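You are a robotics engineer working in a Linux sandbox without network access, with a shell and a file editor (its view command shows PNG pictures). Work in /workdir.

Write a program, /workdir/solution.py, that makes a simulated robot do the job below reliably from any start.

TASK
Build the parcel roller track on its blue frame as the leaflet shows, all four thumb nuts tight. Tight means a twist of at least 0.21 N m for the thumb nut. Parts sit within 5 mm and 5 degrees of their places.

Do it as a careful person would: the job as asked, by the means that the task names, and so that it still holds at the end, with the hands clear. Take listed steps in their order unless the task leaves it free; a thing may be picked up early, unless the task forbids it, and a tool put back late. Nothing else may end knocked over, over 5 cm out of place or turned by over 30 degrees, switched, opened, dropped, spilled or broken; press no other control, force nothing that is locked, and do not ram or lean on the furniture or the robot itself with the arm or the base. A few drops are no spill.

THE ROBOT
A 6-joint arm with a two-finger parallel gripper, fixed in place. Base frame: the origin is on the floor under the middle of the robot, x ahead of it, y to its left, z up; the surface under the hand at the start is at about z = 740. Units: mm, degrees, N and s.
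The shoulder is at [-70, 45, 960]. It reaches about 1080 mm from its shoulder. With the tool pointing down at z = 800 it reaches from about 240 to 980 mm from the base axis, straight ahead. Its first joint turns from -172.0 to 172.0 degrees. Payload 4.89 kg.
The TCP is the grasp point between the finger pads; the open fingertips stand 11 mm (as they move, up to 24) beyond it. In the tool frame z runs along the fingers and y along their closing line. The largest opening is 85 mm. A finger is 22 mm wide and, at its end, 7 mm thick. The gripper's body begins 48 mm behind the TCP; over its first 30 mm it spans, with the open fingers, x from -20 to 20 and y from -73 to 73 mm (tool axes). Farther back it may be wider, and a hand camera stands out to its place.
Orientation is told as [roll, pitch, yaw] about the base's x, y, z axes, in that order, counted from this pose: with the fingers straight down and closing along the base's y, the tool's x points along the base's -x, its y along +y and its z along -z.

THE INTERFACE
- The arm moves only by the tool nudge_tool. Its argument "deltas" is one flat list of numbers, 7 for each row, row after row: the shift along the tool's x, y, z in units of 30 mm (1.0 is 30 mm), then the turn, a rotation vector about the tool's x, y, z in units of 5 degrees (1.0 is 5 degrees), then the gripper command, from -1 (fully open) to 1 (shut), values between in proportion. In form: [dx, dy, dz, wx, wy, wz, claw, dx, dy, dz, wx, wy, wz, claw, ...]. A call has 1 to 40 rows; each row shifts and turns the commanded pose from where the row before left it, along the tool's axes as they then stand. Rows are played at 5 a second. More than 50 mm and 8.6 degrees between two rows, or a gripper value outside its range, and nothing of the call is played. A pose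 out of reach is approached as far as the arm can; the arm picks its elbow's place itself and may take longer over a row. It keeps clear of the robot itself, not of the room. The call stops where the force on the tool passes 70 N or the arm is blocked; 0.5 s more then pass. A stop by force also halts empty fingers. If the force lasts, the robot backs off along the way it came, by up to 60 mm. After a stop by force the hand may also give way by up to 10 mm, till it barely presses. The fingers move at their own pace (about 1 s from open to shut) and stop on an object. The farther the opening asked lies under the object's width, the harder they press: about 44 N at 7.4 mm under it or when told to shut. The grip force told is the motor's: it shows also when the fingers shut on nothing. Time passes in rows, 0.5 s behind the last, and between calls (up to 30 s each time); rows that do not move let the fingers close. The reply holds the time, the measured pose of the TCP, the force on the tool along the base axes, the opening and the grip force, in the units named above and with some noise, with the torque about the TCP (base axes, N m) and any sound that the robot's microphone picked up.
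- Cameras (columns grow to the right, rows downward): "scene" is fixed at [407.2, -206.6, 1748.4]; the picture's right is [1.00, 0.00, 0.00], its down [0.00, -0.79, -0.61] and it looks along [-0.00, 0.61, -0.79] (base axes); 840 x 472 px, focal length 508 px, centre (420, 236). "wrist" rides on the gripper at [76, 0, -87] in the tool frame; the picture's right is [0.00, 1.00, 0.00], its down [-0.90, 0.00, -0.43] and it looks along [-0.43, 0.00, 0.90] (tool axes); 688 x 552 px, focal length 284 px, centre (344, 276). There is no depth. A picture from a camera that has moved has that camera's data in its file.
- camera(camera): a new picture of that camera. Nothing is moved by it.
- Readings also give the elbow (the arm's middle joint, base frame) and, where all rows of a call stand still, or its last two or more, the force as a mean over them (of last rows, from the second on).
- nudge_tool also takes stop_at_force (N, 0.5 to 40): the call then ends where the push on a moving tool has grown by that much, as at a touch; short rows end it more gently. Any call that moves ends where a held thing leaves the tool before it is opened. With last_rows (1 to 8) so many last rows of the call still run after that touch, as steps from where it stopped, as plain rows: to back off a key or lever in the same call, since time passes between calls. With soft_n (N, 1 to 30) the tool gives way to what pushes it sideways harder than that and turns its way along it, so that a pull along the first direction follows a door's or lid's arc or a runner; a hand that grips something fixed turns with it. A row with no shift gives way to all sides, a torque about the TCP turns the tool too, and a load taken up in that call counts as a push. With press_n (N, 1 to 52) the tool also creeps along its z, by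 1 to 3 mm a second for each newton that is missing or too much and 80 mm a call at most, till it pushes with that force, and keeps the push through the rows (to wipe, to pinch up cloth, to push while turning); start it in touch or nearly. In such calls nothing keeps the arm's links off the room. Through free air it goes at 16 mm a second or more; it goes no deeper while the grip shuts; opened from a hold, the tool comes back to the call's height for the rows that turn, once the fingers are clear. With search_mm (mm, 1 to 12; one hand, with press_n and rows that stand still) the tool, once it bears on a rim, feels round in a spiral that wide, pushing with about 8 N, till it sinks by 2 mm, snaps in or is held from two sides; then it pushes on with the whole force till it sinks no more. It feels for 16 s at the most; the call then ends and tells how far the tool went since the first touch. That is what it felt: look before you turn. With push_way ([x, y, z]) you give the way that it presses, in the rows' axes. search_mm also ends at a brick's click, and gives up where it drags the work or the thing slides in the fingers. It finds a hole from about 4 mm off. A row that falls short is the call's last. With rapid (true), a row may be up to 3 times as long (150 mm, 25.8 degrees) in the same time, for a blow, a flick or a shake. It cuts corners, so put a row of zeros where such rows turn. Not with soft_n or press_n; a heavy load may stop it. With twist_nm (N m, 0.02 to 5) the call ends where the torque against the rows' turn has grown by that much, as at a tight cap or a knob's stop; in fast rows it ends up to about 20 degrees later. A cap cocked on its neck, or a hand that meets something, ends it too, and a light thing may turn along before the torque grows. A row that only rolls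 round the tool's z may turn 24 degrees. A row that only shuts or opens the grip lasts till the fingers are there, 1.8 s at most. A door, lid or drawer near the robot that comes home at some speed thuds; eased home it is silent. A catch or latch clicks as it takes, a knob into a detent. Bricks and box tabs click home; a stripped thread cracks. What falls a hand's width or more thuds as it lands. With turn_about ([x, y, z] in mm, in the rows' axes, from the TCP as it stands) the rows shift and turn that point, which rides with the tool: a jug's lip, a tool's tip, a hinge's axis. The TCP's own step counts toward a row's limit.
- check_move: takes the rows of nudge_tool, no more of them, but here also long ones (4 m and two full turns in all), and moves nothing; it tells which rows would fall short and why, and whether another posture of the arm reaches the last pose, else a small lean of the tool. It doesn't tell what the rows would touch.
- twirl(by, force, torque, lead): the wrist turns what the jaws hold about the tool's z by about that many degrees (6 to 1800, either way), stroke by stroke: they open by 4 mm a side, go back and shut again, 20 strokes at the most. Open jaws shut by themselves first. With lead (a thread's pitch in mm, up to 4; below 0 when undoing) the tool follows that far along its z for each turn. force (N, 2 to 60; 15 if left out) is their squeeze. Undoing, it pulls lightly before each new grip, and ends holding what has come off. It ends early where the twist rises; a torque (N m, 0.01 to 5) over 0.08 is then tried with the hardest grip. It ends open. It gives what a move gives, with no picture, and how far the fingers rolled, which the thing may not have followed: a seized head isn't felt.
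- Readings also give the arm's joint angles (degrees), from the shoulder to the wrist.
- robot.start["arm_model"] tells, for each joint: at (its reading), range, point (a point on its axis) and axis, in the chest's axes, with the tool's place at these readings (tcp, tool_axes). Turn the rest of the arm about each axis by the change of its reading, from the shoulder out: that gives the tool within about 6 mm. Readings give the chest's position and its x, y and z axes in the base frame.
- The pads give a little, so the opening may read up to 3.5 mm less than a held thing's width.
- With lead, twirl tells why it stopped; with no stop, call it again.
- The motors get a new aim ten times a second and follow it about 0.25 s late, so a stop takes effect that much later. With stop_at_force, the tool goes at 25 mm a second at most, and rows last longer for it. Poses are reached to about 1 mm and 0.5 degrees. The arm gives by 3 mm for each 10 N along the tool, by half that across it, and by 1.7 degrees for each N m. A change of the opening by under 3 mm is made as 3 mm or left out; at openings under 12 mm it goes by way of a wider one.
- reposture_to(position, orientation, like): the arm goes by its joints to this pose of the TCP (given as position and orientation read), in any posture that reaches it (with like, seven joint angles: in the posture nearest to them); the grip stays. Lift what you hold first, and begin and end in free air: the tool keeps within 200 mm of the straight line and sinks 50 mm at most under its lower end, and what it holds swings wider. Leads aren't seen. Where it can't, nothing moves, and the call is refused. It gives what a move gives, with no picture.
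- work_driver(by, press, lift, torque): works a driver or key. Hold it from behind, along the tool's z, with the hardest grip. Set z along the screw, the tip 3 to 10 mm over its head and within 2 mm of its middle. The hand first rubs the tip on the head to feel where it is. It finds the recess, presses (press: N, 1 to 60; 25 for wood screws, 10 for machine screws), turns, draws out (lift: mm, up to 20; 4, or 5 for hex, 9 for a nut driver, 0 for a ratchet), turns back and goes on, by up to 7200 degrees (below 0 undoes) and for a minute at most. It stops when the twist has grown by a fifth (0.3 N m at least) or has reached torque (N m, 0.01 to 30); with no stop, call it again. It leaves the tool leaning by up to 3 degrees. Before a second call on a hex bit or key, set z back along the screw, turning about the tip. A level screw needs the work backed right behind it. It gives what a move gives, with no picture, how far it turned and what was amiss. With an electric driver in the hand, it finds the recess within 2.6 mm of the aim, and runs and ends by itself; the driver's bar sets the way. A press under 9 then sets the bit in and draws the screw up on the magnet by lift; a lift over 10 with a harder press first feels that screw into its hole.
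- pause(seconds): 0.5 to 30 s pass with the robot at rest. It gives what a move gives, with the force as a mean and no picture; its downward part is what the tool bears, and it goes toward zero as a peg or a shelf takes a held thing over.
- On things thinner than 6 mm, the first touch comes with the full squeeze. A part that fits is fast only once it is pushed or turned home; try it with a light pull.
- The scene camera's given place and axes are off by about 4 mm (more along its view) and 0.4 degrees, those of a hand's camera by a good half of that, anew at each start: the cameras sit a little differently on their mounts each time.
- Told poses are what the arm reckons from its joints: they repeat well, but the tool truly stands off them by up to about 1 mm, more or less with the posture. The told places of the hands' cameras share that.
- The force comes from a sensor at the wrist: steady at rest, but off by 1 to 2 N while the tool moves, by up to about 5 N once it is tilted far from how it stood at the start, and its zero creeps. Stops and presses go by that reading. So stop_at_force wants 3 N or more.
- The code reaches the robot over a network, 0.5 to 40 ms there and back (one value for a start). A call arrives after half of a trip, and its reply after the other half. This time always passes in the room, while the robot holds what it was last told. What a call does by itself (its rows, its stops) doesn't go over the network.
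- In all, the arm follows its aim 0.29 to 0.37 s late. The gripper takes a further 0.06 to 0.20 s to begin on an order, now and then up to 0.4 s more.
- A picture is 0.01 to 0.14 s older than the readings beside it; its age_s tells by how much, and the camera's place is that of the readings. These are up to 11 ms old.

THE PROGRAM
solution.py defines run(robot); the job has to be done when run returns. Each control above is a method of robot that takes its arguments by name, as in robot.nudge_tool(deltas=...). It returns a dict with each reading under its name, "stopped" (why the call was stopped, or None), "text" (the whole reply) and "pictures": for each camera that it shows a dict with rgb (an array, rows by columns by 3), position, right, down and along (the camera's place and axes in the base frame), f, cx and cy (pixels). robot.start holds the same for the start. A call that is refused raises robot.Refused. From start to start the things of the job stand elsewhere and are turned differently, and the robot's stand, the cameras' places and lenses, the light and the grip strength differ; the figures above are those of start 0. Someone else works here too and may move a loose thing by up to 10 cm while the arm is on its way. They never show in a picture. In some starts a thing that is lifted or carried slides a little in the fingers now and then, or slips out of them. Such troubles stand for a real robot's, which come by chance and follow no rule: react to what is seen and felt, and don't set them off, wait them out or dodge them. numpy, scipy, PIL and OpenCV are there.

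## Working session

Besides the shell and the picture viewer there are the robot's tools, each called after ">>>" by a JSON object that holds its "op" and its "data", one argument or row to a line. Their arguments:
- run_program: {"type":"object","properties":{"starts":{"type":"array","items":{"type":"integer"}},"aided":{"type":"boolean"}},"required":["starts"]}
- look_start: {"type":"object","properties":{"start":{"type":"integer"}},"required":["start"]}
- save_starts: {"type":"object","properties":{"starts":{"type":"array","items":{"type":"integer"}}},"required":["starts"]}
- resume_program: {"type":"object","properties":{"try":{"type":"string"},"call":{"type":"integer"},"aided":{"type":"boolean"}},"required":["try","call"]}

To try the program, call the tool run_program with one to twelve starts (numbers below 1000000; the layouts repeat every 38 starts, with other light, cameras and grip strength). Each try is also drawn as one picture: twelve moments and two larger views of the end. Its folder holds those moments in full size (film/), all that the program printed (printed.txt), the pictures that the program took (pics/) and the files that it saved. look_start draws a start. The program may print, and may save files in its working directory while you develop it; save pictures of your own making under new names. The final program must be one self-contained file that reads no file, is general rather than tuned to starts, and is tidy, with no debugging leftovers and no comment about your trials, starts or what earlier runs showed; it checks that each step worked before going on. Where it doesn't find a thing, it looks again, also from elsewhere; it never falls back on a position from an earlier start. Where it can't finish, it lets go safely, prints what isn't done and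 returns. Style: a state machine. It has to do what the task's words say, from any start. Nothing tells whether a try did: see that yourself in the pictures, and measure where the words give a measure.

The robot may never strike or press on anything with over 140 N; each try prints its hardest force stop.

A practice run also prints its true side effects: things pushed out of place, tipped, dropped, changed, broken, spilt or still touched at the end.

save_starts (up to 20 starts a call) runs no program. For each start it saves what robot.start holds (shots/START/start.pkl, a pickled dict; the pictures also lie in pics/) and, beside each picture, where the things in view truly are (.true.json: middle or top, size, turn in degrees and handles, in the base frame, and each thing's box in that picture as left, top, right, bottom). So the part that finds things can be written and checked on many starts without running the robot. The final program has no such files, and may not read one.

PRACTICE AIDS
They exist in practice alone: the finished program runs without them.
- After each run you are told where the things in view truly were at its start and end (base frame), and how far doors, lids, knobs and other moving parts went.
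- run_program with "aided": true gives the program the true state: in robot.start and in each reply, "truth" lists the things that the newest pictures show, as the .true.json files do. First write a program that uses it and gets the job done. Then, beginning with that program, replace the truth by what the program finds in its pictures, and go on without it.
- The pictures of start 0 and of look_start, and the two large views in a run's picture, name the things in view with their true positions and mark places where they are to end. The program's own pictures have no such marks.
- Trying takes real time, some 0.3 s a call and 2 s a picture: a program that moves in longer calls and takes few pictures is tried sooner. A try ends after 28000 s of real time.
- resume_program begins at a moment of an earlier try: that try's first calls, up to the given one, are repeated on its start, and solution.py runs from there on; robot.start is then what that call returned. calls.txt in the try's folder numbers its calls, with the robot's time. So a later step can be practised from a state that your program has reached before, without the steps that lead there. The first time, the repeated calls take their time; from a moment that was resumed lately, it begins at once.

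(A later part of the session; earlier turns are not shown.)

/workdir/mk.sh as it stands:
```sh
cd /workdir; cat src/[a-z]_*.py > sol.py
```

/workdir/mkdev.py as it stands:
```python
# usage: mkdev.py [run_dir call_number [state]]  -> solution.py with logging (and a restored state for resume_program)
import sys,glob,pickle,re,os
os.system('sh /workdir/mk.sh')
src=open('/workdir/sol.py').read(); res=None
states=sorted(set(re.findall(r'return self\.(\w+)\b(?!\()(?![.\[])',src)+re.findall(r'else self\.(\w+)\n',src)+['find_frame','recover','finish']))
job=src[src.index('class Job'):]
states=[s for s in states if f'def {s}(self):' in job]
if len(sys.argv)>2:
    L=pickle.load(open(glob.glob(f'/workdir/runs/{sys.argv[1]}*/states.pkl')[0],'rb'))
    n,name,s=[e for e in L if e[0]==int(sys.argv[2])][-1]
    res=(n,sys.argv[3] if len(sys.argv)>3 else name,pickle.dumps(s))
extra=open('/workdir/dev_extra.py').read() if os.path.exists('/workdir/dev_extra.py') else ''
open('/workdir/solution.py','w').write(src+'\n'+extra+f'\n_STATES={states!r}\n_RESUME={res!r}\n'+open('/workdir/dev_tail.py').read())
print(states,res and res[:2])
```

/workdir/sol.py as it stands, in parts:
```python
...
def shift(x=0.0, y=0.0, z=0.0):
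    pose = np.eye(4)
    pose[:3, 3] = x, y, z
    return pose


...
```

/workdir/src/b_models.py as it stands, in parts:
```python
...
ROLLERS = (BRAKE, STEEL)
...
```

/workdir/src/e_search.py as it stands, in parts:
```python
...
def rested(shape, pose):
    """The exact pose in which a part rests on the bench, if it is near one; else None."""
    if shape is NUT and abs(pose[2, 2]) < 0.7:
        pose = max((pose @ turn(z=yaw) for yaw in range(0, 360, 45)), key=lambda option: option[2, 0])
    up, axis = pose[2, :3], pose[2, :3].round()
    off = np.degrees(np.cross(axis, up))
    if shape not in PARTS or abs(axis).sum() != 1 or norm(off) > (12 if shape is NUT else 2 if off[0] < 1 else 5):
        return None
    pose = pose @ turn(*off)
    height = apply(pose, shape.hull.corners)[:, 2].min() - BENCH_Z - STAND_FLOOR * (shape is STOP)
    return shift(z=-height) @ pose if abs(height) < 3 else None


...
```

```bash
            accept = (lambda grasp: bench.seatable(shape, grasp)) if seated else (lambda grasp: True)
            return choose_grasp(part, bench.things(part), now, accept)[1]

        def in_the_way(part):
            later = bench.fixed + bench.built_before(part.shape)
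            return bench.inside_frame(part) or (part.shape is not shape and choose_grasp(part, later, now)[0] is None)

        wanted = [part for part in bench.loose if part.shape is shape]
        blockers = [part for part in bench.loose if in_the_way(part)]
        if len(blockers) == 1 and blockers[0] in wanted:
            wanted, blockers = blockers, []
        last = [part for part in blockers if part in wanted][:1]
        for parts, seated in (([part for part in blockers if part not in last], False), (last, False),
                              (wanted, True), (wanted, False)):
            costs = [cost(part, seated) for part in parts]
            if min(costs, default=np.inf) < np.inf:
                self.part = parts[int(np.argmin(costs))]
                self.seat = self.seat if seated else None
                return self.approach
        raise Mishap(f"no {shape.name} can be taken")

    def approach(self):
        """Comes to the part in two steps, measuring it and its neighbours at each."""
        arm, bench, part = self.arm, self.bench, self.part
        stage = 0
        for _ in range(8):
            self.grasp, _ = choose_grasp(part, bench.things(part), arm.pose,
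                                         lambda grasp: not self.seat or bench.seatable(part.shape, grasp))
            if self.grasp is None:
                self.back_off()
                return self.choose
            tool = self.grasp.on(part)
            error = gap(tool, arm.pose)
            if norm(error[:2]) > (25, 25, 6)[stage] or norm(error[3:]) > (20, 20, 6)[stage]:
                self.back_off()
                stage = 0
            if stage == 2:
                return self.take
            if stage == 0:
                self.travel(tool @ shift(z=-LOOK_BACK))
            else:
                arm.set_claw(self.grasp.opening)
                arm.move(tool @ shift(z=error[2]), tool @ shift(z=-fingertip(40) - 22), pace=25, rest=3)
            view = arm.look()
            if not bench.follow(part, view):
                raise Mishap(f"the {part.shape.name} isn't where it was")
            bench.refresh(view, part)
            stage += 1
        raise Mishap(f"the {part.shape.name} can't be approached")

    def take(self):
        arm, part, tool = self.arm, self.part, self.grasp.on(self.part)
        arm.set_claw(self.grasp.opening)
        arm.move(tool @ shift(z=gap(tool, arm.aim)[2]), rest=1)
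        if arm.feel(tool, 8) and gap(arm.pose, tool)[2] > 2.5:
            raise Mishap(f"the fingers met something beside the {part.shape.name}")
        arm.move(tool)
        part.pose = part.pose @ self.grasp.spin
        self.in_hand = inv(arm.pose) @ part.pose
        self.in_hand[1, 3] = 0
        arm.grip(0)
        if not self.holding():
            raise Mishap(f"the fingers closed to {arm.opening:.0f} mm on the {part.shape.name}")
        if part.shape is NUT and self.seat and norm(gap(self.seat.pose, part.pose)[:3]) < 11:
            return self.start_thread
        return self.lift

    def lift(self):
        self.arm.move(shift(z=35) @ self.arm.aim, pace=15)
        if self.in_hand[2, 2] < -0.8:
            self.measure_in_hand()
        return self.carry if self.seat else self.park

    def park(self):
        """Sets the held part down out of the way, and upright if it had fallen over."""
        arm = self.arm
        tool, rest = self.bench.parking(self.part, self.in_hand, arm.pose)
        self.travel(raised(tool, self.riders()))
        arm.move(shift(z=25) @ tool, pace=25, rest=0)
        arm.feel(shift(z=-1.5) @ tool, 4, pace=4)
        self.part.pose = rest
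        tilted = tool[2, 2] > -0.77
        self.let_go(5 if tilted else 10)
        if tilted:
            arm.move(shift(*-15 * unit(tool[:2, 2]), 1) @ arm.aim, pace=4, rest=0)
        self.back_off()
        return self.choose

    def carry(self):
        options = self.bench.seatings(self.seat, self.in_hand)
        if not options:
            raise Mishap(f"the arm can't seat the {self.part.shape.name} as it is held")
        now, best = Posture(self.arm.pose).roll, -45 if self.part.shape is NUT else 0
        tool = min(options, key=lambda option: abs(Posture(option).roll - now) / 2 + abs(Posture(option).roll - best))
        self.travel(raised(tool, self.riders()))
        return self.set_in

    def set_in(self):
        """Lowers the part into its seat by feel; where it catches, tries again a little aside."""
        arm, shape = self.arm, self.part.shape
        for x, y, yaw in RETRY_SHIFTS:
            arm.move(shift(z=HOVER[shape]) @ self.seating(), pace=25)
            tool = self.seating() @ shift(x, y) @ turn(z=yaw)
            arm.move(shift(z=HOVER[shape] - 5) @ tool, pace=2, rest=0)
            arm.feel(shift(z=-1.5) @ tool, 6, pace=3)
            short = arm.pose[2, 3] - tool[2, 3]
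            if short < {NUT: 11.5, BAR: 2.5, STOP: 3.5}.get(shape, 4.5):
                if shape is NUT:
                    return self.start_thread
                self.let_go(6)
                return self.check
            arm.move(shift(z=HOVER[shape] + 12) @ tool, pace=12)
        raise Mishap(f"the {shape.name} doesn't go in")

    def start_thread(self):
        """Turns the nut onto its thread without letting go, and tries it with a light pull."""
        arm = self.arm
        axis = arm.aim @ self.in_hand
        arm.play([axis @ turn(z=-8 * row) @ inv(self.in_hand) for row in range(16)], press_n=5, twist_nm=0.1)
        arm.aim = on_thread = arm.pose
        if not arm.feel(shift(z=5) @ on_thread, 12, pace=1.5):
            raise Mishap("the thumb nut hasn't caught its thread")
        arm.move(on_thread)
        self.in_hand = None
        return self.tighten

    def tighten(self):
        for _ in range(3):
            if stopped := self.arm.twirl(by=1440, force=20, torque=NUT_TORQUE, lead=NUT_PITCH):
                break
        if "torque asked" not in str(stopped):
            raise Mishap(f"the thumb nut isn't tight: {stopped}")
        return self.check

    def check(self):
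        """Looks whether the part that was let go sits in its seat."""
        bench, part = self.bench, self.part
        self.back_off(rest=2)
        spread = (2, 2, 3, 0.1, 0.1, 20) if part.shape is NUT else (3, 2, 3, 0, 2, 2)
        result = settle(part.shape, self.seat.pose, [self.arm.look()], bench.things(part), spread)
        error = gap(self.seat.pose, result.pose)
        if not convincing(part.shape, result) or abs(error[:5]).max() > 4:
            bench.fallen.add(part.shape)
            raise Mishap(f"the {part.shape.name} doesn't sit in its seat")
        bench.loose.remove(part)
        bench.fitted.append(self.seat)
        return self.choose

    def recover(self):
        """Frees the hand after a mishap, and takes stock anew."""
        if self.holding() and self.seat:
            self.seat = None
            return self.lift
        self.free_hand()
        return self.survey if self.bench else self.find_frame

    def free_hand(self):
        if self.holding():
            self.arm.feel(shift(z=BENCH_Z - apply(self.arm.aim, self.riders())[:, 2].min()) @ self.arm.aim, 5)
        if self.in_hand is not None:
            self.bench.fallen.add(self.part.shape)
            self.let_go(10)
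        self.back_off()

    def finish(self):
        """Takes the hand clear of the work and tells what is left undone."""
        seats = [seat for seat in self.bench.seats if seat not in self.bench.fitted] if self.bench else None
        if seats is None:
            print("Nothing is built: the blue frame wasn't found.")
        elif seats:
            print("Not fitted:", ", ".join(seat.shape.name for seat in seats))
        else:
            print("The track is built and its four thumb nuts are tight.")
        self.free_hand()
        if self.bench:
            self.tour(FRAME_VIEWS[:1])


def run(robot):
    Job(robot).run()
E
rm dev_extra.py; python3 - <<'E'
s=open('/workdir/dev_tail.py').read()
s=s.replace(", tight=[b.seats.index(s) for s in j.tight],",", fallen=[s.name for s in b.fallen],")
s=s.replace("    j.tight = [b.seats[i] for i in s['tight']]\n","    b.fallen = {_SH[n] for n in s.get('fallen', ())}\n")
s=s.replace("j.grasp = s['grasp'] and Grasp(**s['grasp'])","j.grasp = s['grasp'] and Grasp(**{'spin': np.eye(4), **s['grasp']})")
s=s.replace("def run(robot):\n    import contextlib","""_feel = Arm.feel
def _fe(self, goal, force, pace=5.0):
    e = gap(self.aim, self.pose); r = _feel(self, goal, force, pace)
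    print(f'      feel touch={r} left={self.pose[2, 3] - goal[2, 3]:.1f} before', e, 'after', gap(goal, self.pose)); return r
Arm.feel = _fe
_settle = settle
def settle(shape, guess, views, others, spread=None):
    r = _settle(shape, guess, views, others, spread)
    if __import__('sys')._getframe(1).f_code.co_name == 'check': print('      seen', gap(guess, r.pose), f'agree {r.agreement:.2f}/{r.marks}')
    return r
def run(robot):
    import contextlib""")
s=s.replace("if l and l[0] not in ' [' and not l.startswith(('error', 'short'))]","if l and l[0] not in ' [']")
s=s.replace("print(f'      pic{self.robot.pics} in hand',","print(f'      pic{self.robot.pics} in hand', v is not None,")
open('/workdir/dev_tail.py','w').write(s)
E
python3 mkdev.py; sed -i 's/grasp_room(p.pose@g.tool,p.shape,g.opening/grasp_room(g.on(p),g.opening/' t11.py; python3 t11.py | head -90; python3 t9.py
```

```text
['approach', 'calibrate', 'carry', 'check', 'choose', 'find_frame', 'finish', 'lift', 'park', 'recover', 'set_in', 'start_thread', 'survey', 'take', 'tighten'] None
0 14 1.9s [-207. -194.  296.]
      guide bar [199. -23.] 44.6 (False, np.float64(-100.0), array([0., 0.]), np.float64(10.8))
      thumb nut [ 83. -68.] 27.3 (False, np.float64(19.0), array([-30.,   0.]), np.float64(2.4))
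1 14 0.8s [198.  26. 345.]
      guide bar [186.  -9.] 58.5 (False, np.float64(-104.0), array([10.,  0.]), np.float64(1.1))
2 14 0.7s [-149.  -52.  349.]
      guide bar [207.  -7.] 24.1 (True, np.float64(-51.0), array([-10.,   0.]), np.float64(1.8))
3 14 0.9s [  -3. -180.  363.]
      guide bar [208. -31.] 44.6 (False, np.float64(-100.0), array([0., 0.]), np.float64(11.7))
4 14 0.5s [466. -36. 298.]
5 14 0.6s [-284.  -65.  289.]
6 14 0.6s [145. -98. 341.]
7 14 0.6s [214.  -9. 325.]
8 14 0.6s [ 24. -44. 292.]
9 14 0.6s [  28. -204.  343.]
10 14 0.8s [ 61. -33. 319.]
      guide bar [291. -11.] 7.3 (True, np.float64(-22.0), array([10.,  0.]), np.float64(2.8))
11 14 0.8s [ 63. -61. 288.]
      guide bar [209. -35.] 44.5 (False, np.float64(-100.0), array([0., 0.]), np.float64(10.9))
12 14 0.7s [-179. -148.  276.]
      brake roller [-384.  267.] 9.0 (True, np.float64(-19.0), array([10.,  0.]), np.float64(12.0))
      thumb nut [148. -12.] 3.3 (False, np.float64(4.0), array([0., 0.]), np.float64(5.1))
13 14 0.6s [125. -91. 315.]
14 14 0.6s [-361. -203.  271.]
15 14 0.6s [  25. -190.  281.]
16 14 0.6s [-344. -104.  271.]
17 14 0.6s [ 187. -116.  364.]
      thumb nut [ 68. -55.] 1.1 (False, np.float64(3.0), array([-10.,   0.]), np.float64(5.1))
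18 14 0.6s [-361. -224.  281.]
19 14 0.7s [-200. -117.  334.]
      guide bar [209. -40.] 8.4 (True, np.float64(-35.0), array([0., 0.]), np.float64(3.4))
20 14 0.6s [273. -89. 294.]
21 14 0.6s [ 157. -168.  367.]
      thumb nut [343. 210.] 1.2 (False, np.float64(-3.0), array([10.,  0.]), np.float64(12.0))
22 14 0.6s [ 77. -90. 344.]
23 14 0.7s [  85. -144.  359.]
      steel roller [-302.  206.] 9.4 (True, np.float64(12.0), array([10.,  0.]), np.float64(12.0))
24 14 1.4s [-236. -312.  316.]
      steel roller [-301.  293.] 6.8 (True, np.float64(-15.0), array([0., 0.]), np.float64(12.0))
      thumb nut [ 116. -110.] 18.2 (False, np.float64(4.0), array([0., 0.]), np.float64(1.1))
25 13 0.6s [ 323. -119.  269.]
26 14 0.9s [ 53.  27. 332.]
      guide bar [204. -14.] 45.7 (False, np.float64(-104.0), array([10.,  0.]), np.float64(5.0))
27 14 0.7s [-147. -268.  295.]
      steel roller [-309.  275.] 15.5 (True, np.float64(-25.0), array([30.,  0.]), np.float64(12.0))
28 14 0.6s [-119. -109.  341.]
29 14 0.9s [ 66. -40. 353.]
      thumb nut [ 88. -63.] 4.2 (False, np.float64(7.0), array([-10.,   0.]), np.float64(3.6))
30 14 0.6s [ 280. -134.  368.]
31 14 0.6s [-68. -78. 353.]
32 14 0.6s [-141. -151.  346.]
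33 14 1.0s [-289. -254.  280.]
      brake roller [-378.  276.] 17.9 (True, np.float64(-45.0), array([0., 0.]), np.float64(12.0))
      thumb nut [126. -62.] 4.0 (False, np.float64(7.0), array([-10.,   0.]), np.float64(3.9))
34 14 0.8s [-271. -324.  322.]
      thumb nut [146. -19.] 3.4 (False, np.float64(4.0), array([0., 0.]), np.float64(5.1))
35 14 0.7s [148. -36. 332.]
      thumb nut [ 13. -55.] 1.2 (False, np.float64(3.0), array([-10.,   0.]), np.float64(3.8))
36 14 0.6s [-112.  -65.  279.]
      thumb nut [384. 257.] 1.2 (False, np.float64(-3.0), array([10.,  0.]), np.float64(11.6))
37 14 0.7s [263. -87. 304.]
      steel roller [-353.  239.] 11.8 (True, np.float64(-34.0), array([10.,  0.]), np.float64(12.0))
42
    leafl 2.4s 0.73(-1,2,0,-0) 
    cradl 1.8s 0.88(-2,1,-0,-0) 
    end s 0.6s 0.55(-2,0,0,-0) 
    guide 1.2s 0.87(-1,1,0,-0) 0.82(-1,1,0,-0) 
    brake 1.9s 0.93(1,0,0,-0) 0.85(-0,1,1,-0) 
    steel 3.0s 0.91(0,1,-0,-0) 0.88(0,1,0,-0) 0.84(0,1,0,-0) 0.85(0,1,0,-0) 0.56(1,-1,-3,1) 
    thumb 0.3s 1.00(1,-1,0,-1) 0.95(-1,0,0,-1) 1.00(1,0,0,-5) 0.91(-1,1,0,-1) 
45
    leafl 1.8s 0.61(2,3,0,-0) 
    cradl 1.6s 0.90(1,-1,-0,-0) 
    end s 0.4s 0.43(1,-2,0,0) 
    guide 1.8s 0.98(-1,-2,0,0) 0.96(-2,-1,0,-0) 
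    brake 1.7s 0.92(-1,-2,0,0) 0.82(-1,-1,-1,0) 
    steel 2.7s 0.72(-2,1,-3,-1) 0.95(1,0,0,-0) 0.90(-1,-1,-1,0) 0.90(-1,-1,-0,0) 0.89(-1,-2,-1,0) 
    thumb 0.3s 0.98(2,-2,0,-1) 0.98(2,2,0,0) 0.96(-3,-0,0,1) 0.93(1,1,0,0) 
46
    leafl 1.6s 0.78(0,2,1,-0) 
    cradl 1.5s 0.83(-0,-1,-0,0) 
    end s 0.4s 0.52(-0,-1,0,-0) 
    guide 0.8s 0.98(-0,1,0,-0) 0.98(0,-1,0,0) 
    brake 1.6s 0.91(-1,1,-0,0) 0.90(-1,1,-1,-0) 
    steel 2.9s 0.97(1,-1,0,0) 0.90(0,-0,0,0) 0.94(-1,0,-1,0) 0.93(-1,1,-1,-0) 0.90(1,0,-1,1) 
    thumb 0.2s 1.00(0,1,0,-1) 0.97(0,1,0,5) 0.97(0,0,0,0) 0.92(1,1,0,-0) 
48
    leafl 1.9s 0.62(1,4,-0,0) 
    cradl 1.7s 0.81(2,-1,-0,-0) 
    end s 0.6s 0.62(-0,-2,0,0) 
    guide 1.1s 0.88(0,-1,0,-0) 0.90(0,-2,0,-0) 
    brake 1.7s 0.97(-1,2,-1,0) 0.88(-1,-1,-0,0) 
    steel 3.6s 0.92(1,2,0,0) 0.96(1,-1,-1,-0) 0.93(-1,-1,-1,-0) 0.85(1,0,0,-0) 0.89(-1,-1,-1,-0) 
    thumb 0.2s 0.99(-1,1,0,2) 0.92(-1,0,0,-1) 0.97(0,1,0,0) 0.86(-0,-2,0,17) 
52
    leafl 1.9s 0.68(1,3,-0,0) 
    cradl 1.7s 0.85(-0,-0,-1,-0) 
    end s 0.6s 0.59(1,-1,0,-0) 
    guide 1.3s 0.84(-1,1,0,0) 0.94(0,-0,0,0) 
    brake 1.7s 0.92(-0,-0,-1,-0) 0.88(-0,-0,-1,-0) 
    steel 3.2s 0.73(-0,-0,0,0) 0.90(0,1,0,-0) 0.95(-0,-0,-1,-0) 0.94(-0,-0,-2,-0) 0.92(-0,-0,-1,-0) 
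    thumb 0.3s 1.00(1,-1,0,1) 1.00(-1,1,0,0) 0.94(-0,1,0,1) 0.95(-1,0,0,15) 
54
    leafl 2.2s 0.72(0,0,2,-0) 
    cradl 1.8s 0.85(-1,-0,-0,-0) 
    end s 0.5s 0.47(-0,-0,0,-0) 
    guide 1.2s 0.82(-0,-1,0,0) 0.93(-1,0,0,-0) 
    brake 1.8s 0.89(-0,1,-1,-0) 0.86(-0,0,-1,-0) 
    steel 2.6s 0.90(0,1,-0,0) 0.82(-0,1,0,-0) 0.71(0,1,1,-0) 0.89(0,-0,0,-1) 0.68(-1,0,1,-0) 
    thumb 0.3s 0.94(-0,-0,0,-1) 0.96(-0,1,0,0) 0.94(0,0,0,4) 0.80(0,-0,0,10) 
58
    leafl 2.3s 0.69(-1,4,0,-0) 
    cradl 1.5s 0.87(0,1,-0,0) 
    end s 0.5s 0.62(0,0,0,-0) 
    guide 1.1s 0.99(2,-0,0,0) 0.97(1,1,0,1) 
    brake 1.6s 0.92(-0,-1,-0,0) 0.80(0,-1,0,0) 
    steel 3.3s 0.95(-0,-1,0,0) 0.93(-0,-1,0,1) 0.57(-0,0,-3,-0) 0.92(0,-0,-0,0) 0.87(0,-1,-0,-0) 
    thumb 0.3s 0.98(-2,-0,0,-4) 0.93(1,1,0,6) 0.95(1,-1,0,-0) 0.88(-1,-1,0,0) 
66
    leafl 1.9s 0.74(1,2,1,0) 
    cradl 1.4s 0.85(-0,-0,-0,0) 
    end s 0.4s 0.53(0,-0,0,-0) 
    guide 0.9s 0.89(-0,-0,0,0) 0.97(0,0,0,0) 
    brake 1.7s 0.92(0,0,0,0) 0.97(1,-0,-0,-1) 
    steel 3.2s 0.97(-0,-0,-1,-1) 0.94(-0,0,-1,0) 0.91(-0,-1,-0,0) 0.92(-0,-0,-0,0) 0.90(-1,0,-0,0) 
    thumb 0.2s 0.98(0,0,0,-0) 0.96(-0,-0,0,-6) 0.94(-0,-1,0,-0) 0.95(-0,-0,0,-1) 
72
    leafl 2.0s 0.67(0,4,1,-0) 
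    cradl 1.3s 0.83(2,0,0,-0) 
    end s 0.4s 0.48(-0,-1,0,1) 
    guide 1.1s 0.95(1,0,0,-0) 0.96(1,-0,0,0) 
    brake 1.7s 0.76(-0,-1,1,-0) 0.86(-0,-1,0,-0) 
    steel 3.2s 0.91(0,-2,0,-0) 0.89(1,1,0,-0) 0.90(-1,-1,0,-0) 0.90(-1,-2,0,-0) 0.84(-0,1,0,0) 
    thumb 0.2s 0.99(-1,0,0,3) 0.98(-1,0,0,1) 0.94(-0,1,0,-1) 0.93(-1,-1,0,-2) 
75
    leafl 2.1s 0.70(1,3,0,0) 
    cradl 1.7s 0.91(0,-0,-0,0) 
    end s 0.4s 0.51(0,-1,0,0) 
    guide 1.0s 0.83(1,-0,0,-0) 0.91(-0,1,0,0) 
    brake 1.7s 0.90(-1,-1,-0,0) 0.84(-1,-1,1,0) 
    steel 3.0s 0.92(0,0,0,0) 0.87(-1,-1,0,0) 0.88(-1,-1,0,0) 0.86(-1,-1,-0,0) 0.82(-0,-1,0,0) 
    thumb 0.2s 0.98(-1,0,0,2) 0.98(-1,0,0,0) 0.91(-0,-1,0,0) 0.95(0,-0,0,-2) 
```

```bash
cd /workdir; python3 - <<'E'
def sub(p,*pairs):
    s=open(p).read()
    for a,b in pairs:
        assert s.count(a)==1,(p,a,s.count(a))
        s=s.replace(a,b)
    open(p,'w').write(s)
sub('src/e_search.py',("return shift(z=-height) @ pose if abs(height) < 3 else None","return shift(z=-height) @ pose if abs(height) < (1.5 if shape in ROLLERS else 3) else None"))
E
cat > ed.py <<'E'
def sub(p,*pairs):
    p='/workdir/'+p; s=open(p).read()
    for a,b in pairs:
        assert s.count(a)==1,(p,a,s.count(a))
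        s=s.replace(a,b)
    open(p,'w').write(s)
E
python3 mkdev.py
```

```text
['approach', 'calibrate', 'carry', 'check', 'choose', 'find_frame', 'finish', 'lift', 'park', 'recover', 'set_in', 'start_thread', 'survey', 'take', 'tighten'] None
```

>>> {"op": "run_program", "data": {
  "starts": [76,77,79,100,103,109,88,102]
}}

```text
start 76: the program ran to its end; ended at 1374 s after 1015 calls; force stops 0; side effects: none; picture: runs/016_start76/film.png
truly, at the start (base frame, mm): steel roller middle [241.0, 912.0, 754.0], turned -146.0 degrees; steel roller middle [34.0, 635.0, 763.0], turned 56.0 degrees; steel roller middle [260.0, 378.0, 754.0], turned -136.0 degrees; brake roller middle [141.0, 793.0, 763.0], turned 56.0 degrees; steel roller middle [61.0, 674.0, 763.0], turned 56.0 degrees; steel roller middle [114.0, 754.0, 763.0], turned 56.0 degrees; brake roller middle [7.0, 595.0, 763.0], turned 56.0 degrees; guide bar middle [495.0, 315.0, 750.0], turned 48.0 degrees; guide bar middle [516.0, 257.0, 750.0], turned 48.0 degrees; end stop middle [699.0, 293.0, 790.0], turned -62.0 degrees; thumb nut middle [381.0, 365.0, 749.0], turned 93.0 degrees; thumb nut middle [784.0, 240.0, 749.0], turned -128.0 degrees; thumb nut middle [425.0, 414.0, 749.0], turned 143.0 degrees; thumb nut middle [546.0, 117.0, 749.0], turned -139.0 degrees; leaflet middle [611.0, 677.0, 873.0], turned -40.0 degrees; roller cradle middle [87.0, 714.0, 754.0], turned 56.0 degrees
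truly, at the end (base frame, mm): steel roller middle [429.0, 405.0, 775.0], turned 135.0 degrees; steel roller middle [267.0, 567.0, 775.0], turned -45.0 degrees; steel roller middle [299.0, 535.0, 775.0], turned -45.0 degrees; brake roller middle [462.0, 373.0, 775.0], turned -45.0 degrees; steel roller middle [331.0, 503.0, 775.0], turned -45.0 degrees; steel roller middle [397.0, 438.0, 775.0], turned -45.0 degrees; brake roller middle [364.0, 471.0, 775.0], turned -45.0 degrees; guide bar middle [426.0, 533.0, 815.0], turned 135.0 degrees; guide bar middle [427.0, 532.0, 795.0], turned 135.0 degrees; end stop middle [699.0, 293.0, 790.0], turned -62.0 degrees; thumb nut middle [350.0, 286.0, 749.0], turned 93.0 degrees; thumb nut middle [784.0, 240.0, 749.0], turned -128.0 degrees; thumb nut middle [519.0, 513.0, 749.0], turned 143.0 degrees; thumb nut middle [546.0, 117.0, 749.0], turned -139.0 degrees; leaflet middle [611.0, 677.0, 873.0], turned -40.0 degrees; slotted block middle [699.0, 293.0, 755.0], turned -62.0 degrees
set_in: the guide bar doesn't go in
set_in: the guide bar doesn't go in
set_in: the guide bar doesn't go in
set_in: the guide bar doesn't go in
set_in: the guide bar doesn't go in
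set_in: the guide bar doesn't go in
set_in: the guide bar doesn't go in
set_in: the guide bar doesn't go in
set_in: the guide bar doesn't go in
set_in: the guide bar doesn't go in
Not fitted: guide bar, guide bar, thumb nut, thumb nut, thumb nut, thumb nut, end stop
END sim 1374s real 1302s cpu 93 calls 1015 pics 335

start 77: the program ran to its end; ended at 1176 s after 1022 calls; force stops 0; side effects: none; picture: runs/016_start77/film.png
truly, at the start (base frame, mm): steel roller middle [674.0, 550.0, 763.0], turned 0.0 degrees; steel roller middle [434.0, 550.0, 763.0], turned 0.0 degrees; steel roller middle [530.0, 550.0, 763.0], turned 0.0 degrees; brake roller middle [626.0, 550.0, 763.0], turned 0.0 degrees; steel roller middle [482.0, 550.0, 763.0], turned 0.0 degrees; steel roller middle [801.0, 578.0, 754.0], turned -19.0 degrees; brake roller middle [344.0, 480.0, 754.0], turned -180.0 degrees; guide bar middle [525.0, 29.0, 750.0], turned -1.0 degrees; guide bar middle [545.0, -249.0, 750.0], turned -176.0 degrees; end stop middle [508.0, -155.0, 790.0], turned -80.0 degrees; thumb nut middle [474.0, -22.0, 749.0], turned 102.0 degrees; thumb nut middle [374.0, 154.0, 749.0], turned -16.0 degrees; thumb nut middle [670.0, -43.0, 749.0], turned 158.0 degrees; thumb nut middle [397.0, -178.0, 749.0], turned -105.0 degrees; roller cradle middle [530.0, 550.0, 754.0], turned 0.0 degrees
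truly, at the end (base frame, mm): steel roller middle [540.0, 179.0, 775.0], turned -90.0 degrees; steel roller middle [540.0, 363.0, 775.0], turned -90.0 degrees; steel roller middle [541.0, 271.0, 775.0], turned -90.0 degrees; brake roller middle [540.0, 225.0, 775.0], turned -90.0 degrees; steel roller middle [541.0, 317.0, 775.0], turned -90.0 degrees; steel roller middle [540.0, 133.0, 775.0], turned -90.0 degrees; brake roller middle [540.0, 87.0, 775.0], turned 90.0 degrees; guide bar middle [452.0, 225.0, 795.0], turned 90.0 degrees; guide bar middle [628.0, 225.0, 795.0], turned -90.0 degrees; end stop middle [508.0, -155.0, 790.0], turned -80.0 degrees; thumb nut middle [474.0, -22.0, 749.0], turned 102.0 degrees; thumb nut middle [628.0, 340.0, 821.0], turned -166.0 degrees; thumb nut middle [629.0, 342.0, 839.0], turned -23.0 degrees; thumb nut middle [397.0, -178.0, 749.0], turned -105.0 degrees; leaflet middle [839.0, 151.0, 873.0], turned -96.0 degrees; roller cradle middle [530.0, 550.0, 754.0], turned 0.0 degrees
set_in: the thumb nut doesn't go in
set_in: the thumb nut doesn't go in
set_in: the thumb nut doesn't go in
set_in: the thumb nut doesn't go in
set_in: the thumb nut doesn't go in
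set_in: the thumb nut doesn't go in
set_in: the thumb nut doesn't go in
set_in: the thumb nut doesn't go in
set_in: the thumb nut doesn't go in
set_in: the thumb nut doesn't go in
Not fitted: thumb nut, thumb nut, thumb nut, thumb nut, end stop
END sim 1176s real 1252s cpu 50 calls 1022 pics 317

start 79: the program ran to its end; ended at 1085 s after 748 calls; force stops 0; side effects: none; picture: runs/016_start79/film.png
truly, at the start (base frame, mm): steel roller middle [294.0, 913.0, 754.0], turned 10.0 degrees; steel roller middle [55.0, 674.0, 763.0], turned 48.0 degrees; steel roller middle [119.0, 745.0, 763.0], turned 48.0 degrees; brake roller middle [420.0, 707.0, 754.0], turned -144.0 degrees; steel roller middle [192.0, 501.0, 754.0], turned -146.0 degrees; steel roller middle [151.0, 780.0, 763.0], turned 48.0 degrees; brake roller middle [23.0, 638.0, 763.0], turned 48.0 degrees; guide bar middle [531.0, 333.0, 750.0], turned -137.0 degrees; guide bar middle [597.0, 311.0, 750.0], turned 38.0 degrees; end stop middle [686.0, 261.0, 790.0], turned -23.0 degrees; thumb nut middle [407.0, 315.0, 749.0], turned 0.0 degrees; thumb nut middle [329.0, 379.0, 749.0], turned -73.0 degrees; thumb nut middle [559.0, 140.0, 749.0], turned 130.0 degrees; thumb nut middle [697.0, 85.0, 749.0], turned 62.0 degrees; roller cradle middle [119.0, 745.0, 754.0], turned 48.0 degrees
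truly, at the end (base frame, mm): steel roller middle [294.0, 913.0, 754.0], turned 10.0 degrees; steel roller middle [302.0, 603.0, 775.0], turned -45.0 degrees; steel roller middle [334.0, 571.0, 775.0], turned -45.0 degrees; brake roller middle [497.0, 409.0, 775.0], turned 135.0 degrees; steel roller middle [433.0, 473.0, 775.0], turned 135.0 degrees; steel roller middle [367.0, 538.0, 775.0], turned -45.0 degrees; brake roller middle [399.0, 506.0, 775.0], turned -45.0 degrees; guide bar middle [531.0, 333.0, 750.0], turned -137.0 degrees; guide bar middle [597.0, 311.0, 750.0], turned 38.0 degrees; end stop middle [686.0, 261.0, 790.0], turned -23.0 degrees; thumb nut middle [407.0, 315.0, 749.0], turned 0.0 degrees; thumb nut middle [329.0, 379.0, 749.0], turned -73.0 degrees; thumb nut middle [559.0, 140.0, 749.0], turned 130.0 degrees; thumb nut middle [697.0, 85.0, 749.0], turned 62.0 degrees; leaflet middle [650.0, 719.0, 873.0], turned -38.0 degrees; roller cradle middle [119.0, 745.0, 754.0], turned 48.0 degrees
check: the steel roller doesn't sit in its seat
check: the steel roller doesn't sit in its seat
check: the steel roller doesn't sit in its seat
check: the steel roller doesn't sit in its seat
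check: the steel roller doesn't sit in its seat
check: the steel roller doesn't sit in its seat
check: the steel roller doesn't sit in its seat
check: the steel roller doesn't sit in its seat
check: the steel roller doesn't sit in its seat
check: the steel roller doesn't sit in its seat
Not fitted: steel roller, steel roller, guide bar, guide bar, thumb nut, thumb nut, thumb nut, thumb nut, end stop
END sim 1085s real 990s cpu 146 calls 748 pics 303

start 100: the program ran to its end; ended at 398 s after 288 calls; force stops 0; side effects: none; picture: runs/016_start100/film.png
truly, at the start (base frame, mm): steel roller middle [401.0, 916.0, 754.0], turned -85.0 degrees; steel roller middle [77.0, 660.0, 763.0], turned 35.0 degrees; steel roller middle [155.0, 715.0, 763.0], turned 35.0 degrees; brake roller middle [234.0, 770.0, 763.0], turned 35.0 degrees; steel roller middle [283.0, 400.0, 754.0], turned -136.0 degrees; steel roller middle [194.0, 742.0, 763.0], turned 35.0 degrees; brake roller middle [38.0, 632.0, 763.0], turned 35.0 degrees; guide bar middle [553.0, 312.0, 750.0], turned 47.0 degrees; guide bar middle [589.0, 279.0, 750.0], turned 45.0 degrees; end stop middle [696.0, 224.0, 790.0], turned -46.0 degrees; thumb nut middle [634.0, 256.0, 749.0], turned -141.0 degrees; thumb nut middle [354.0, 268.0, 749.0], turned 154.0 degrees; thumb nut middle [594.0, 147.0, 749.0], turned 40.0 degrees; thumb nut middle [410.0, 336.0, 749.0], turned -114.0 degrees
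truly, at the end (base frame, mm): steel roller middle [283.0, 400.0, 754.0], turned -136.0 degrees; guide bar middle [553.0, 312.0, 750.0], turned 47.0 degrees; guide bar middle [589.0, 279.0, 750.0], turned 45.0 degrees; end stop middle [696.0, 224.0, 790.0], turned -46.0 degrees; thumb nut middle [634.0, 256.0, 749.0], turned -141.0 degrees; thumb nut middle [354.0, 268.0, 749.0], turned 154.0 degrees; thumb nut middle [594.0, 147.0, 749.0], turned 40.0 degrees; thumb nut middle [410.0, 336.0, 749.0], turned -114.0 degrees
find_frame: the blue frame isn't in sight
find_frame: the blue frame isn't in sight
find_frame: the blue frame isn't in sight
find_frame: the blue frame isn't in sight
find_frame: the blue frame isn't in sight
find_frame: the blue frame isn't in sight
find_frame: the blue frame isn't in sight
find_frame: the blue frame isn't in sight
find_frame: the blue frame isn't in sight
find_frame: the blue frame isn't in sight
Nothing is built: the blue frame wasn't found.
END sim 397s real 419s cpu 93 calls 288 pics 192

start 103: the program ran to its end; ended at 1353 s after 977 calls; force stops 0; side effects: none; picture: runs/016_start103/film.png
truly, at the start (base frame, mm): steel roller middle [920.0, -212.0, 763.0], turned -45.0 degrees; steel roller middle [751.0, -43.0, 763.0], turned -45.0 degrees; steel roller middle [1033.0, -310.0, 754.0], turned -66.0 degrees; brake roller middle [886.0, -178.0, 763.0], turned -45.0 degrees; steel roller middle [784.0, -77.0, 763.0], turned -45.0 degrees; steel roller middle [852.0, -144.0, 763.0], turned -45.0 degrees; brake roller middle [717.0, -9.0, 763.0], turned -45.0 degrees; guide bar middle [432.0, -491.0, 750.0], turned -43.0 degrees; guide bar middle [414.0, -574.0, 750.0], turned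 -42.0 degrees; end stop middle [318.0, -599.0, 790.0], turned -114.0 degrees; thumb nut middle [630.0, -406.0, 749.0], turned 44.0 degrees; thumb nut middle [182.0, -607.0, 749.0], turned 175.0 degrees; thumb nut middle [587.0, -345.0, 749.0], turned 56.0 degrees; thumb nut middle [384.0, -710.0, 749.0], turned 85.0 degrees; roller cradle middle [818.0, -110.0, 754.0], turned -45.0 degrees
truly, at the end (base frame, mm): steel roller middle [580.0, -397.0, 775.0], turned -135.0 degrees; steel roller middle [709.0, -267.0, 775.0], turned -135.0 degrees; steel roller middle [547.0, -430.0, 775.0], turned -135.0 degrees; brake roller middle [514.0, -462.0, 775.0], turned -135.0 degrees; steel roller middle [677.0, -300.0, 775.0], turned -135.0 degrees; steel roller middle [645.0, -332.0, 775.0], turned -135.0 degrees; brake roller middle [613.0, -365.0, 775.0], turned -135.0 degrees; guide bar middle [674.0, -426.0, 795.0], turned 45.0 degrees; guide bar middle [674.0, -427.0, 815.0], turned 45.0 degrees; end stop middle [318.0, -599.0, 790.0], turned -114.0 degrees; thumb nut middle [697.0, -478.0, 749.0], turned 44.0 degrees; thumb nut middle [182.0, -607.0, 749.0], turned 175.0 degrees; thumb nut middle [513.0, -266.0, 749.0], turned 56.0 degrees; thumb nut middle [384.0, -710.0, 749.0], turned 85.0 degrees; leaflet middle [828.0, -605.0, 873.0], turned -144.0 degrees; roller cradle middle [818.0, -110.0, 754.0], turned -45.0 degrees
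set_in: the guide bar doesn't go in
set_in: the guide bar doesn't go in
lift: the arm stopped on its way: stopped in row 5: the held thing left the tool; the commanded pose is now the measured one
set_in: the guide bar doesn't go in
set_in: the guide bar doesn't go in
set_in: the guide bar doesn't go in
set_in: the guide bar doesn't go in
lift: the arm stopped on its way: stopped in row 5: the held thing left the tool; the commanded pose is now the measured one
set_in: the guide bar doesn't go in
set_in: the guide bar doesn't go in
Not fitted: guide bar, guide bar, thumb nut, thumb nut, thumb nut, thumb nut, end stop
END sim 1353s real 1301s cpu 77 calls 977 pics 329

start 109: the program ran to its end; ended at 1233 s after 788 calls; force stops 0; side effects: none; picture: runs/016_start109/film.png
truly, at the start (base frame, mm): steel roller middle [640.0, 216.0, 754.0], turned -170.0 degrees; steel roller middle [470.0, 532.0, 763.0], turned 9.0 degrees; steel roller middle [565.0, 546.0, 763.0], turned 9.0 degrees; brake roller middle [867.0, 604.0, 754.0], turned 51.0 degrees; steel roller middle [518.0, 539.0, 763.0], turned 9.0 degrees; steel roller middle [612.0, 553.0, 763.0], turned 9.0 degrees; brake roller middle [423.0, 525.0, 763.0], turned 9.0 degrees; guide bar middle [666.0, -9.0, 750.0], turned -3.0 degrees; guide bar middle [622.0, -74.0, 750.0], turned 6.0 degrees; end stop middle [745.0, -149.0, 790.0], turned -90.0 degrees; thumb nut middle [579.0, -169.0, 749.0], turned -11.0 degrees; thumb nut middle [543.0, -245.0, 749.0], turned 41.0 degrees; thumb nut middle [530.0, 101.0, 749.0], turned -57.0 degrees; thumb nut middle [423.0, -130.0, 749.0], turned 67.0 degrees; slotted block middle [745.0, -149.0, 755.0], turned -90.0 degrees;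 leaflet middle [900.0, 251.0, 873.0], turned -80.0 degrees
truly, at the end (base frame, mm): steel roller middle [590.0, 318.0, 775.0], turned -90.0 degrees; steel roller middle [590.0, 363.0, 775.0], turned -90.0 degrees; steel roller middle [591.0, 133.0, 775.0], turned 90.0 degrees; brake roller middle [590.0, 88.0, 775.0], turned -90.0 degrees; steel roller middle [590.0, 271.0, 775.0], turned -90.0 degrees; steel roller middle [590.0, 179.0, 775.0], turned 90.0 degrees; brake roller middle [590.0, 226.0, 775.0], turned -90.0 degrees; guide bar middle [679.0, 225.0, 795.0], turned 90.0 degrees; guide bar middle [502.0, 225.0, 795.0], turned 90.0 degrees; end stop middle [745.0, -149.0, 790.0], turned -90.0 degrees; thumb nut middle [579.0, -169.0, 749.0], turned -11.0 degrees; thumb nut middle [543.0, -245.0, 749.0], turned 41.0 degrees; thumb nut middle [450.0, 125.0, 749.0], turned -58.0 degrees; thumb nut middle [423.0, -130.0, 749.0], turned 67.0 degrees; leaflet middle [900.0, 251.0, 873.0], turned -80.0 degrees; roller cradle middle [565.0, 546.0, 754.0], turned 9.0 degrees
choose: no guide bar can be taken
choose: no guide bar can be taken
choose: no guide bar can be taken
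choose: no guide bar can be taken
choose: no guide bar can be taken
choose: no guide bar can be taken
choose: no guide bar can be taken
choose: no guide bar can be taken
choose: no guide bar can be taken
choose: no guide bar can be taken
Not fitted: guide bar, thumb nut, thumb nut, thumb nut, thumb nut, end stop
END sim 1233s real 1110s cpu 116 calls 788 pics 337

start 88: the program ran to its end; ended at 1453 s after 846 calls; force stops 0; side effects: track roller0 is still touched; picture: runs/016_start88/film.png
truly, at the start (base frame, mm): steel roller middle [763.0, 466.0, 763.0], turned -2.0 degrees; steel roller middle [523.0, 474.0, 763.0], turned -2.0 degrees; steel roller middle [619.0, 471.0, 763.0], turned -2.0 degrees; brake roller middle [913.0, 508.0, 754.0], turned 6.0 degrees; steel roller middle [680.0, 143.0, 754.0], turned 168.0 degrees; steel roller middle [667.0, 469.0, 763.0], turned -2.0 degrees; brake roller middle [476.0, 475.0, 763.0], turned -2.0 degrees; guide bar middle [624.0, -126.0, 750.0], turned -3.0 degrees; guide bar middle [816.0, -195.0, 750.0], turned -173.0 degrees; end stop middle [653.0, -291.0, 790.0], turned -98.0 degrees; thumb nut middle [446.0, 111.0, 749.0], turned -127.0 degrees; thumb nut middle [499.0, -347.0, 749.0], turned 86.0 degrees; thumb nut middle [455.0, 183.0, 749.0], turned -2.0 degrees; thumb nut middle [634.0, -24.0, 749.0], turned -106.0 degrees; roller cradle middle [619.0, 471.0, 754.0], turned -2.0 degrees; leaflet middle [929.0, 107.0, 873.0], turned -93.0 degrees
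truly, at the end (base frame, mm): steel roller middle [638.0, 79.0, 827.0], turned 90.0 degrees; steel roller middle [641.0, 263.0, 775.0], turned -90.0 degrees; steel roller middle [640.0, 217.0, 775.0], turned -90.0 degrees; brake roller middle [640.0, -13.0, 775.0], turned -90.0 degrees; steel roller middle [640.0, 79.0, 775.0], turned 90.0 degrees; steel roller middle [640.0, 171.0, 775.0], turned -90.0 degrees; brake roller middle [640.0, 125.0, 775.0], turned -90.0 degrees; guide bar middle [625.0, -115.0, 750.0], turned -6.0 degrees; guide bar middle [816.0, -195.0, 750.0], turned -173.0 degrees; end stop middle [653.0, -291.0, 790.0], turned -98.0 degrees; thumb nut middle [446.0, 111.0, 749.0], turned -127.0 degrees; thumb nut middle [499.0, -347.0, 749.0], turned 86.0 degrees; thumb nut middle [455.0, 183.0, 749.0], turned -2.0 degrees; thumb nut middle [501.0, 25.0, 749.0], turned -106.0 degrees; leaflet middle [929.0, 107.0, 873.0], turned -93.0 degrees; slotted block middle [653.0, -291.0, 755.0], turned -98.0 degrees
set_in: the steel roller doesn't go in
check: the steel roller doesn't sit in its seat
choose: no steel roller can be taken
check: the steel roller doesn't sit in its seat
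approach: the steel roller can't be approached
choose: no steel roller can be taken
choose: no steel roller can be taken
choose: no steel roller can be taken
choose: no steel roller can be taken
Traceback (most recent call last):
AttributeError: 'NoneType' object has no attribute 'pose'
END sim 1453s real 1379s cpu 294 calls 846 pics 347

start 102: the program ran to its end; ended at 1066 s after 870 calls; force stops 1, the hardest at 70 N; side effects: none; picture: runs/016_start102/film.png
truly, at the start (base frame, mm): steel roller middle [199.0, 720.0, 763.0], turned 43.0 degrees; steel roller middle [23.0, 557.0, 763.0], turned 43.0 degrees; steel roller middle [94.0, 622.0, 763.0], turned 43.0 degrees; brake roller middle [300.0, 846.0, 754.0], turned -12.0 degrees; steel roller middle [59.0, 590.0, 763.0], turned 43.0 degrees; steel roller middle [129.0, 655.0, 763.0], turned 43.0 degrees; brake roller middle [224.0, 350.0, 754.0], turned -121.0 degrees; guide bar middle [476.0, 289.0, 750.0], turned 50.0 degrees; guide bar middle [495.0, 217.0, 750.0], turned 47.0 degrees; end stop middle [692.0, 223.0, 790.0], turned -22.0 degrees; thumb nut middle [505.0, 95.0, 749.0], turned -156.0 degrees; thumb nut middle [632.0, 141.0, 749.0], turned 49.0 degrees; thumb nut middle [567.0, 150.0, 749.0], turned 122.0 degrees; thumb nut middle [579.0, -27.0, 749.0], turned 166.0 degrees; slotted block middle [692.0, 223.0, 755.0], turned -22.0 degrees
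truly, at the end (base frame, mm): steel roller middle [394.0, 370.0, 775.0], turned -45.0 degrees; steel roller middle [231.0, 533.0, 775.0], turned -45.0 degrees; steel roller middle [297.0, 468.0, 775.0], turned -45.0 degrees; brake roller middle [329.0, 435.0, 775.0], turned -45.0 degrees; steel roller middle [264.0, 500.0, 775.0], turned -45.0 degrees; steel roller middle [361.0, 403.0, 775.0], turned -45.0 degrees; brake roller middle [426.0, 338.0, 775.0], turned -45.0 degrees; guide bar middle [267.0, 373.0, 795.0], turned 135.0 degrees; guide bar middle [392.0, 498.0, 795.0], turned 135.0 degrees; end stop middle [692.0, 223.0, 790.0], turned -22.0 degrees; thumb nut middle [310.0, 580.0, 839.0], turned 22.0 degrees; thumb nut middle [632.0, 141.0, 749.0], turned 49.0 degrees; thumb nut middle [310.0, 578.0, 821.0], turned -24.0 degrees; thumb nut middle [579.0, -27.0, 749.0], turned 166.0 degrees; leaflet middle [574.0, 612.0, 873.0], turned -43.0 degrees; roller cradle middle [94.0, 622.0, 754.0], turned 43.0 degrees
set_in: the thumb nut doesn't go in
set_in: the thumb nut doesn't go in
set_in: the thumb nut doesn't go in
set_in: the thumb nut sits askew in the fingers
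set_in: the thumb nut doesn't go in
set_in: the thumb nut sits askew in the fingers
set_in: the thumb nut sits askew in the fingers
set_in: the thumb nut doesn't go in
set_in: the thumb nut sits askew in the fingers
set_in: the thumb nut doesn't go in
Not fitted: thumb nut, thumb nut, thumb nut, thumb nut, end stop
END sim 1066s real 1148s cpu 46 calls 870 pics 271
```

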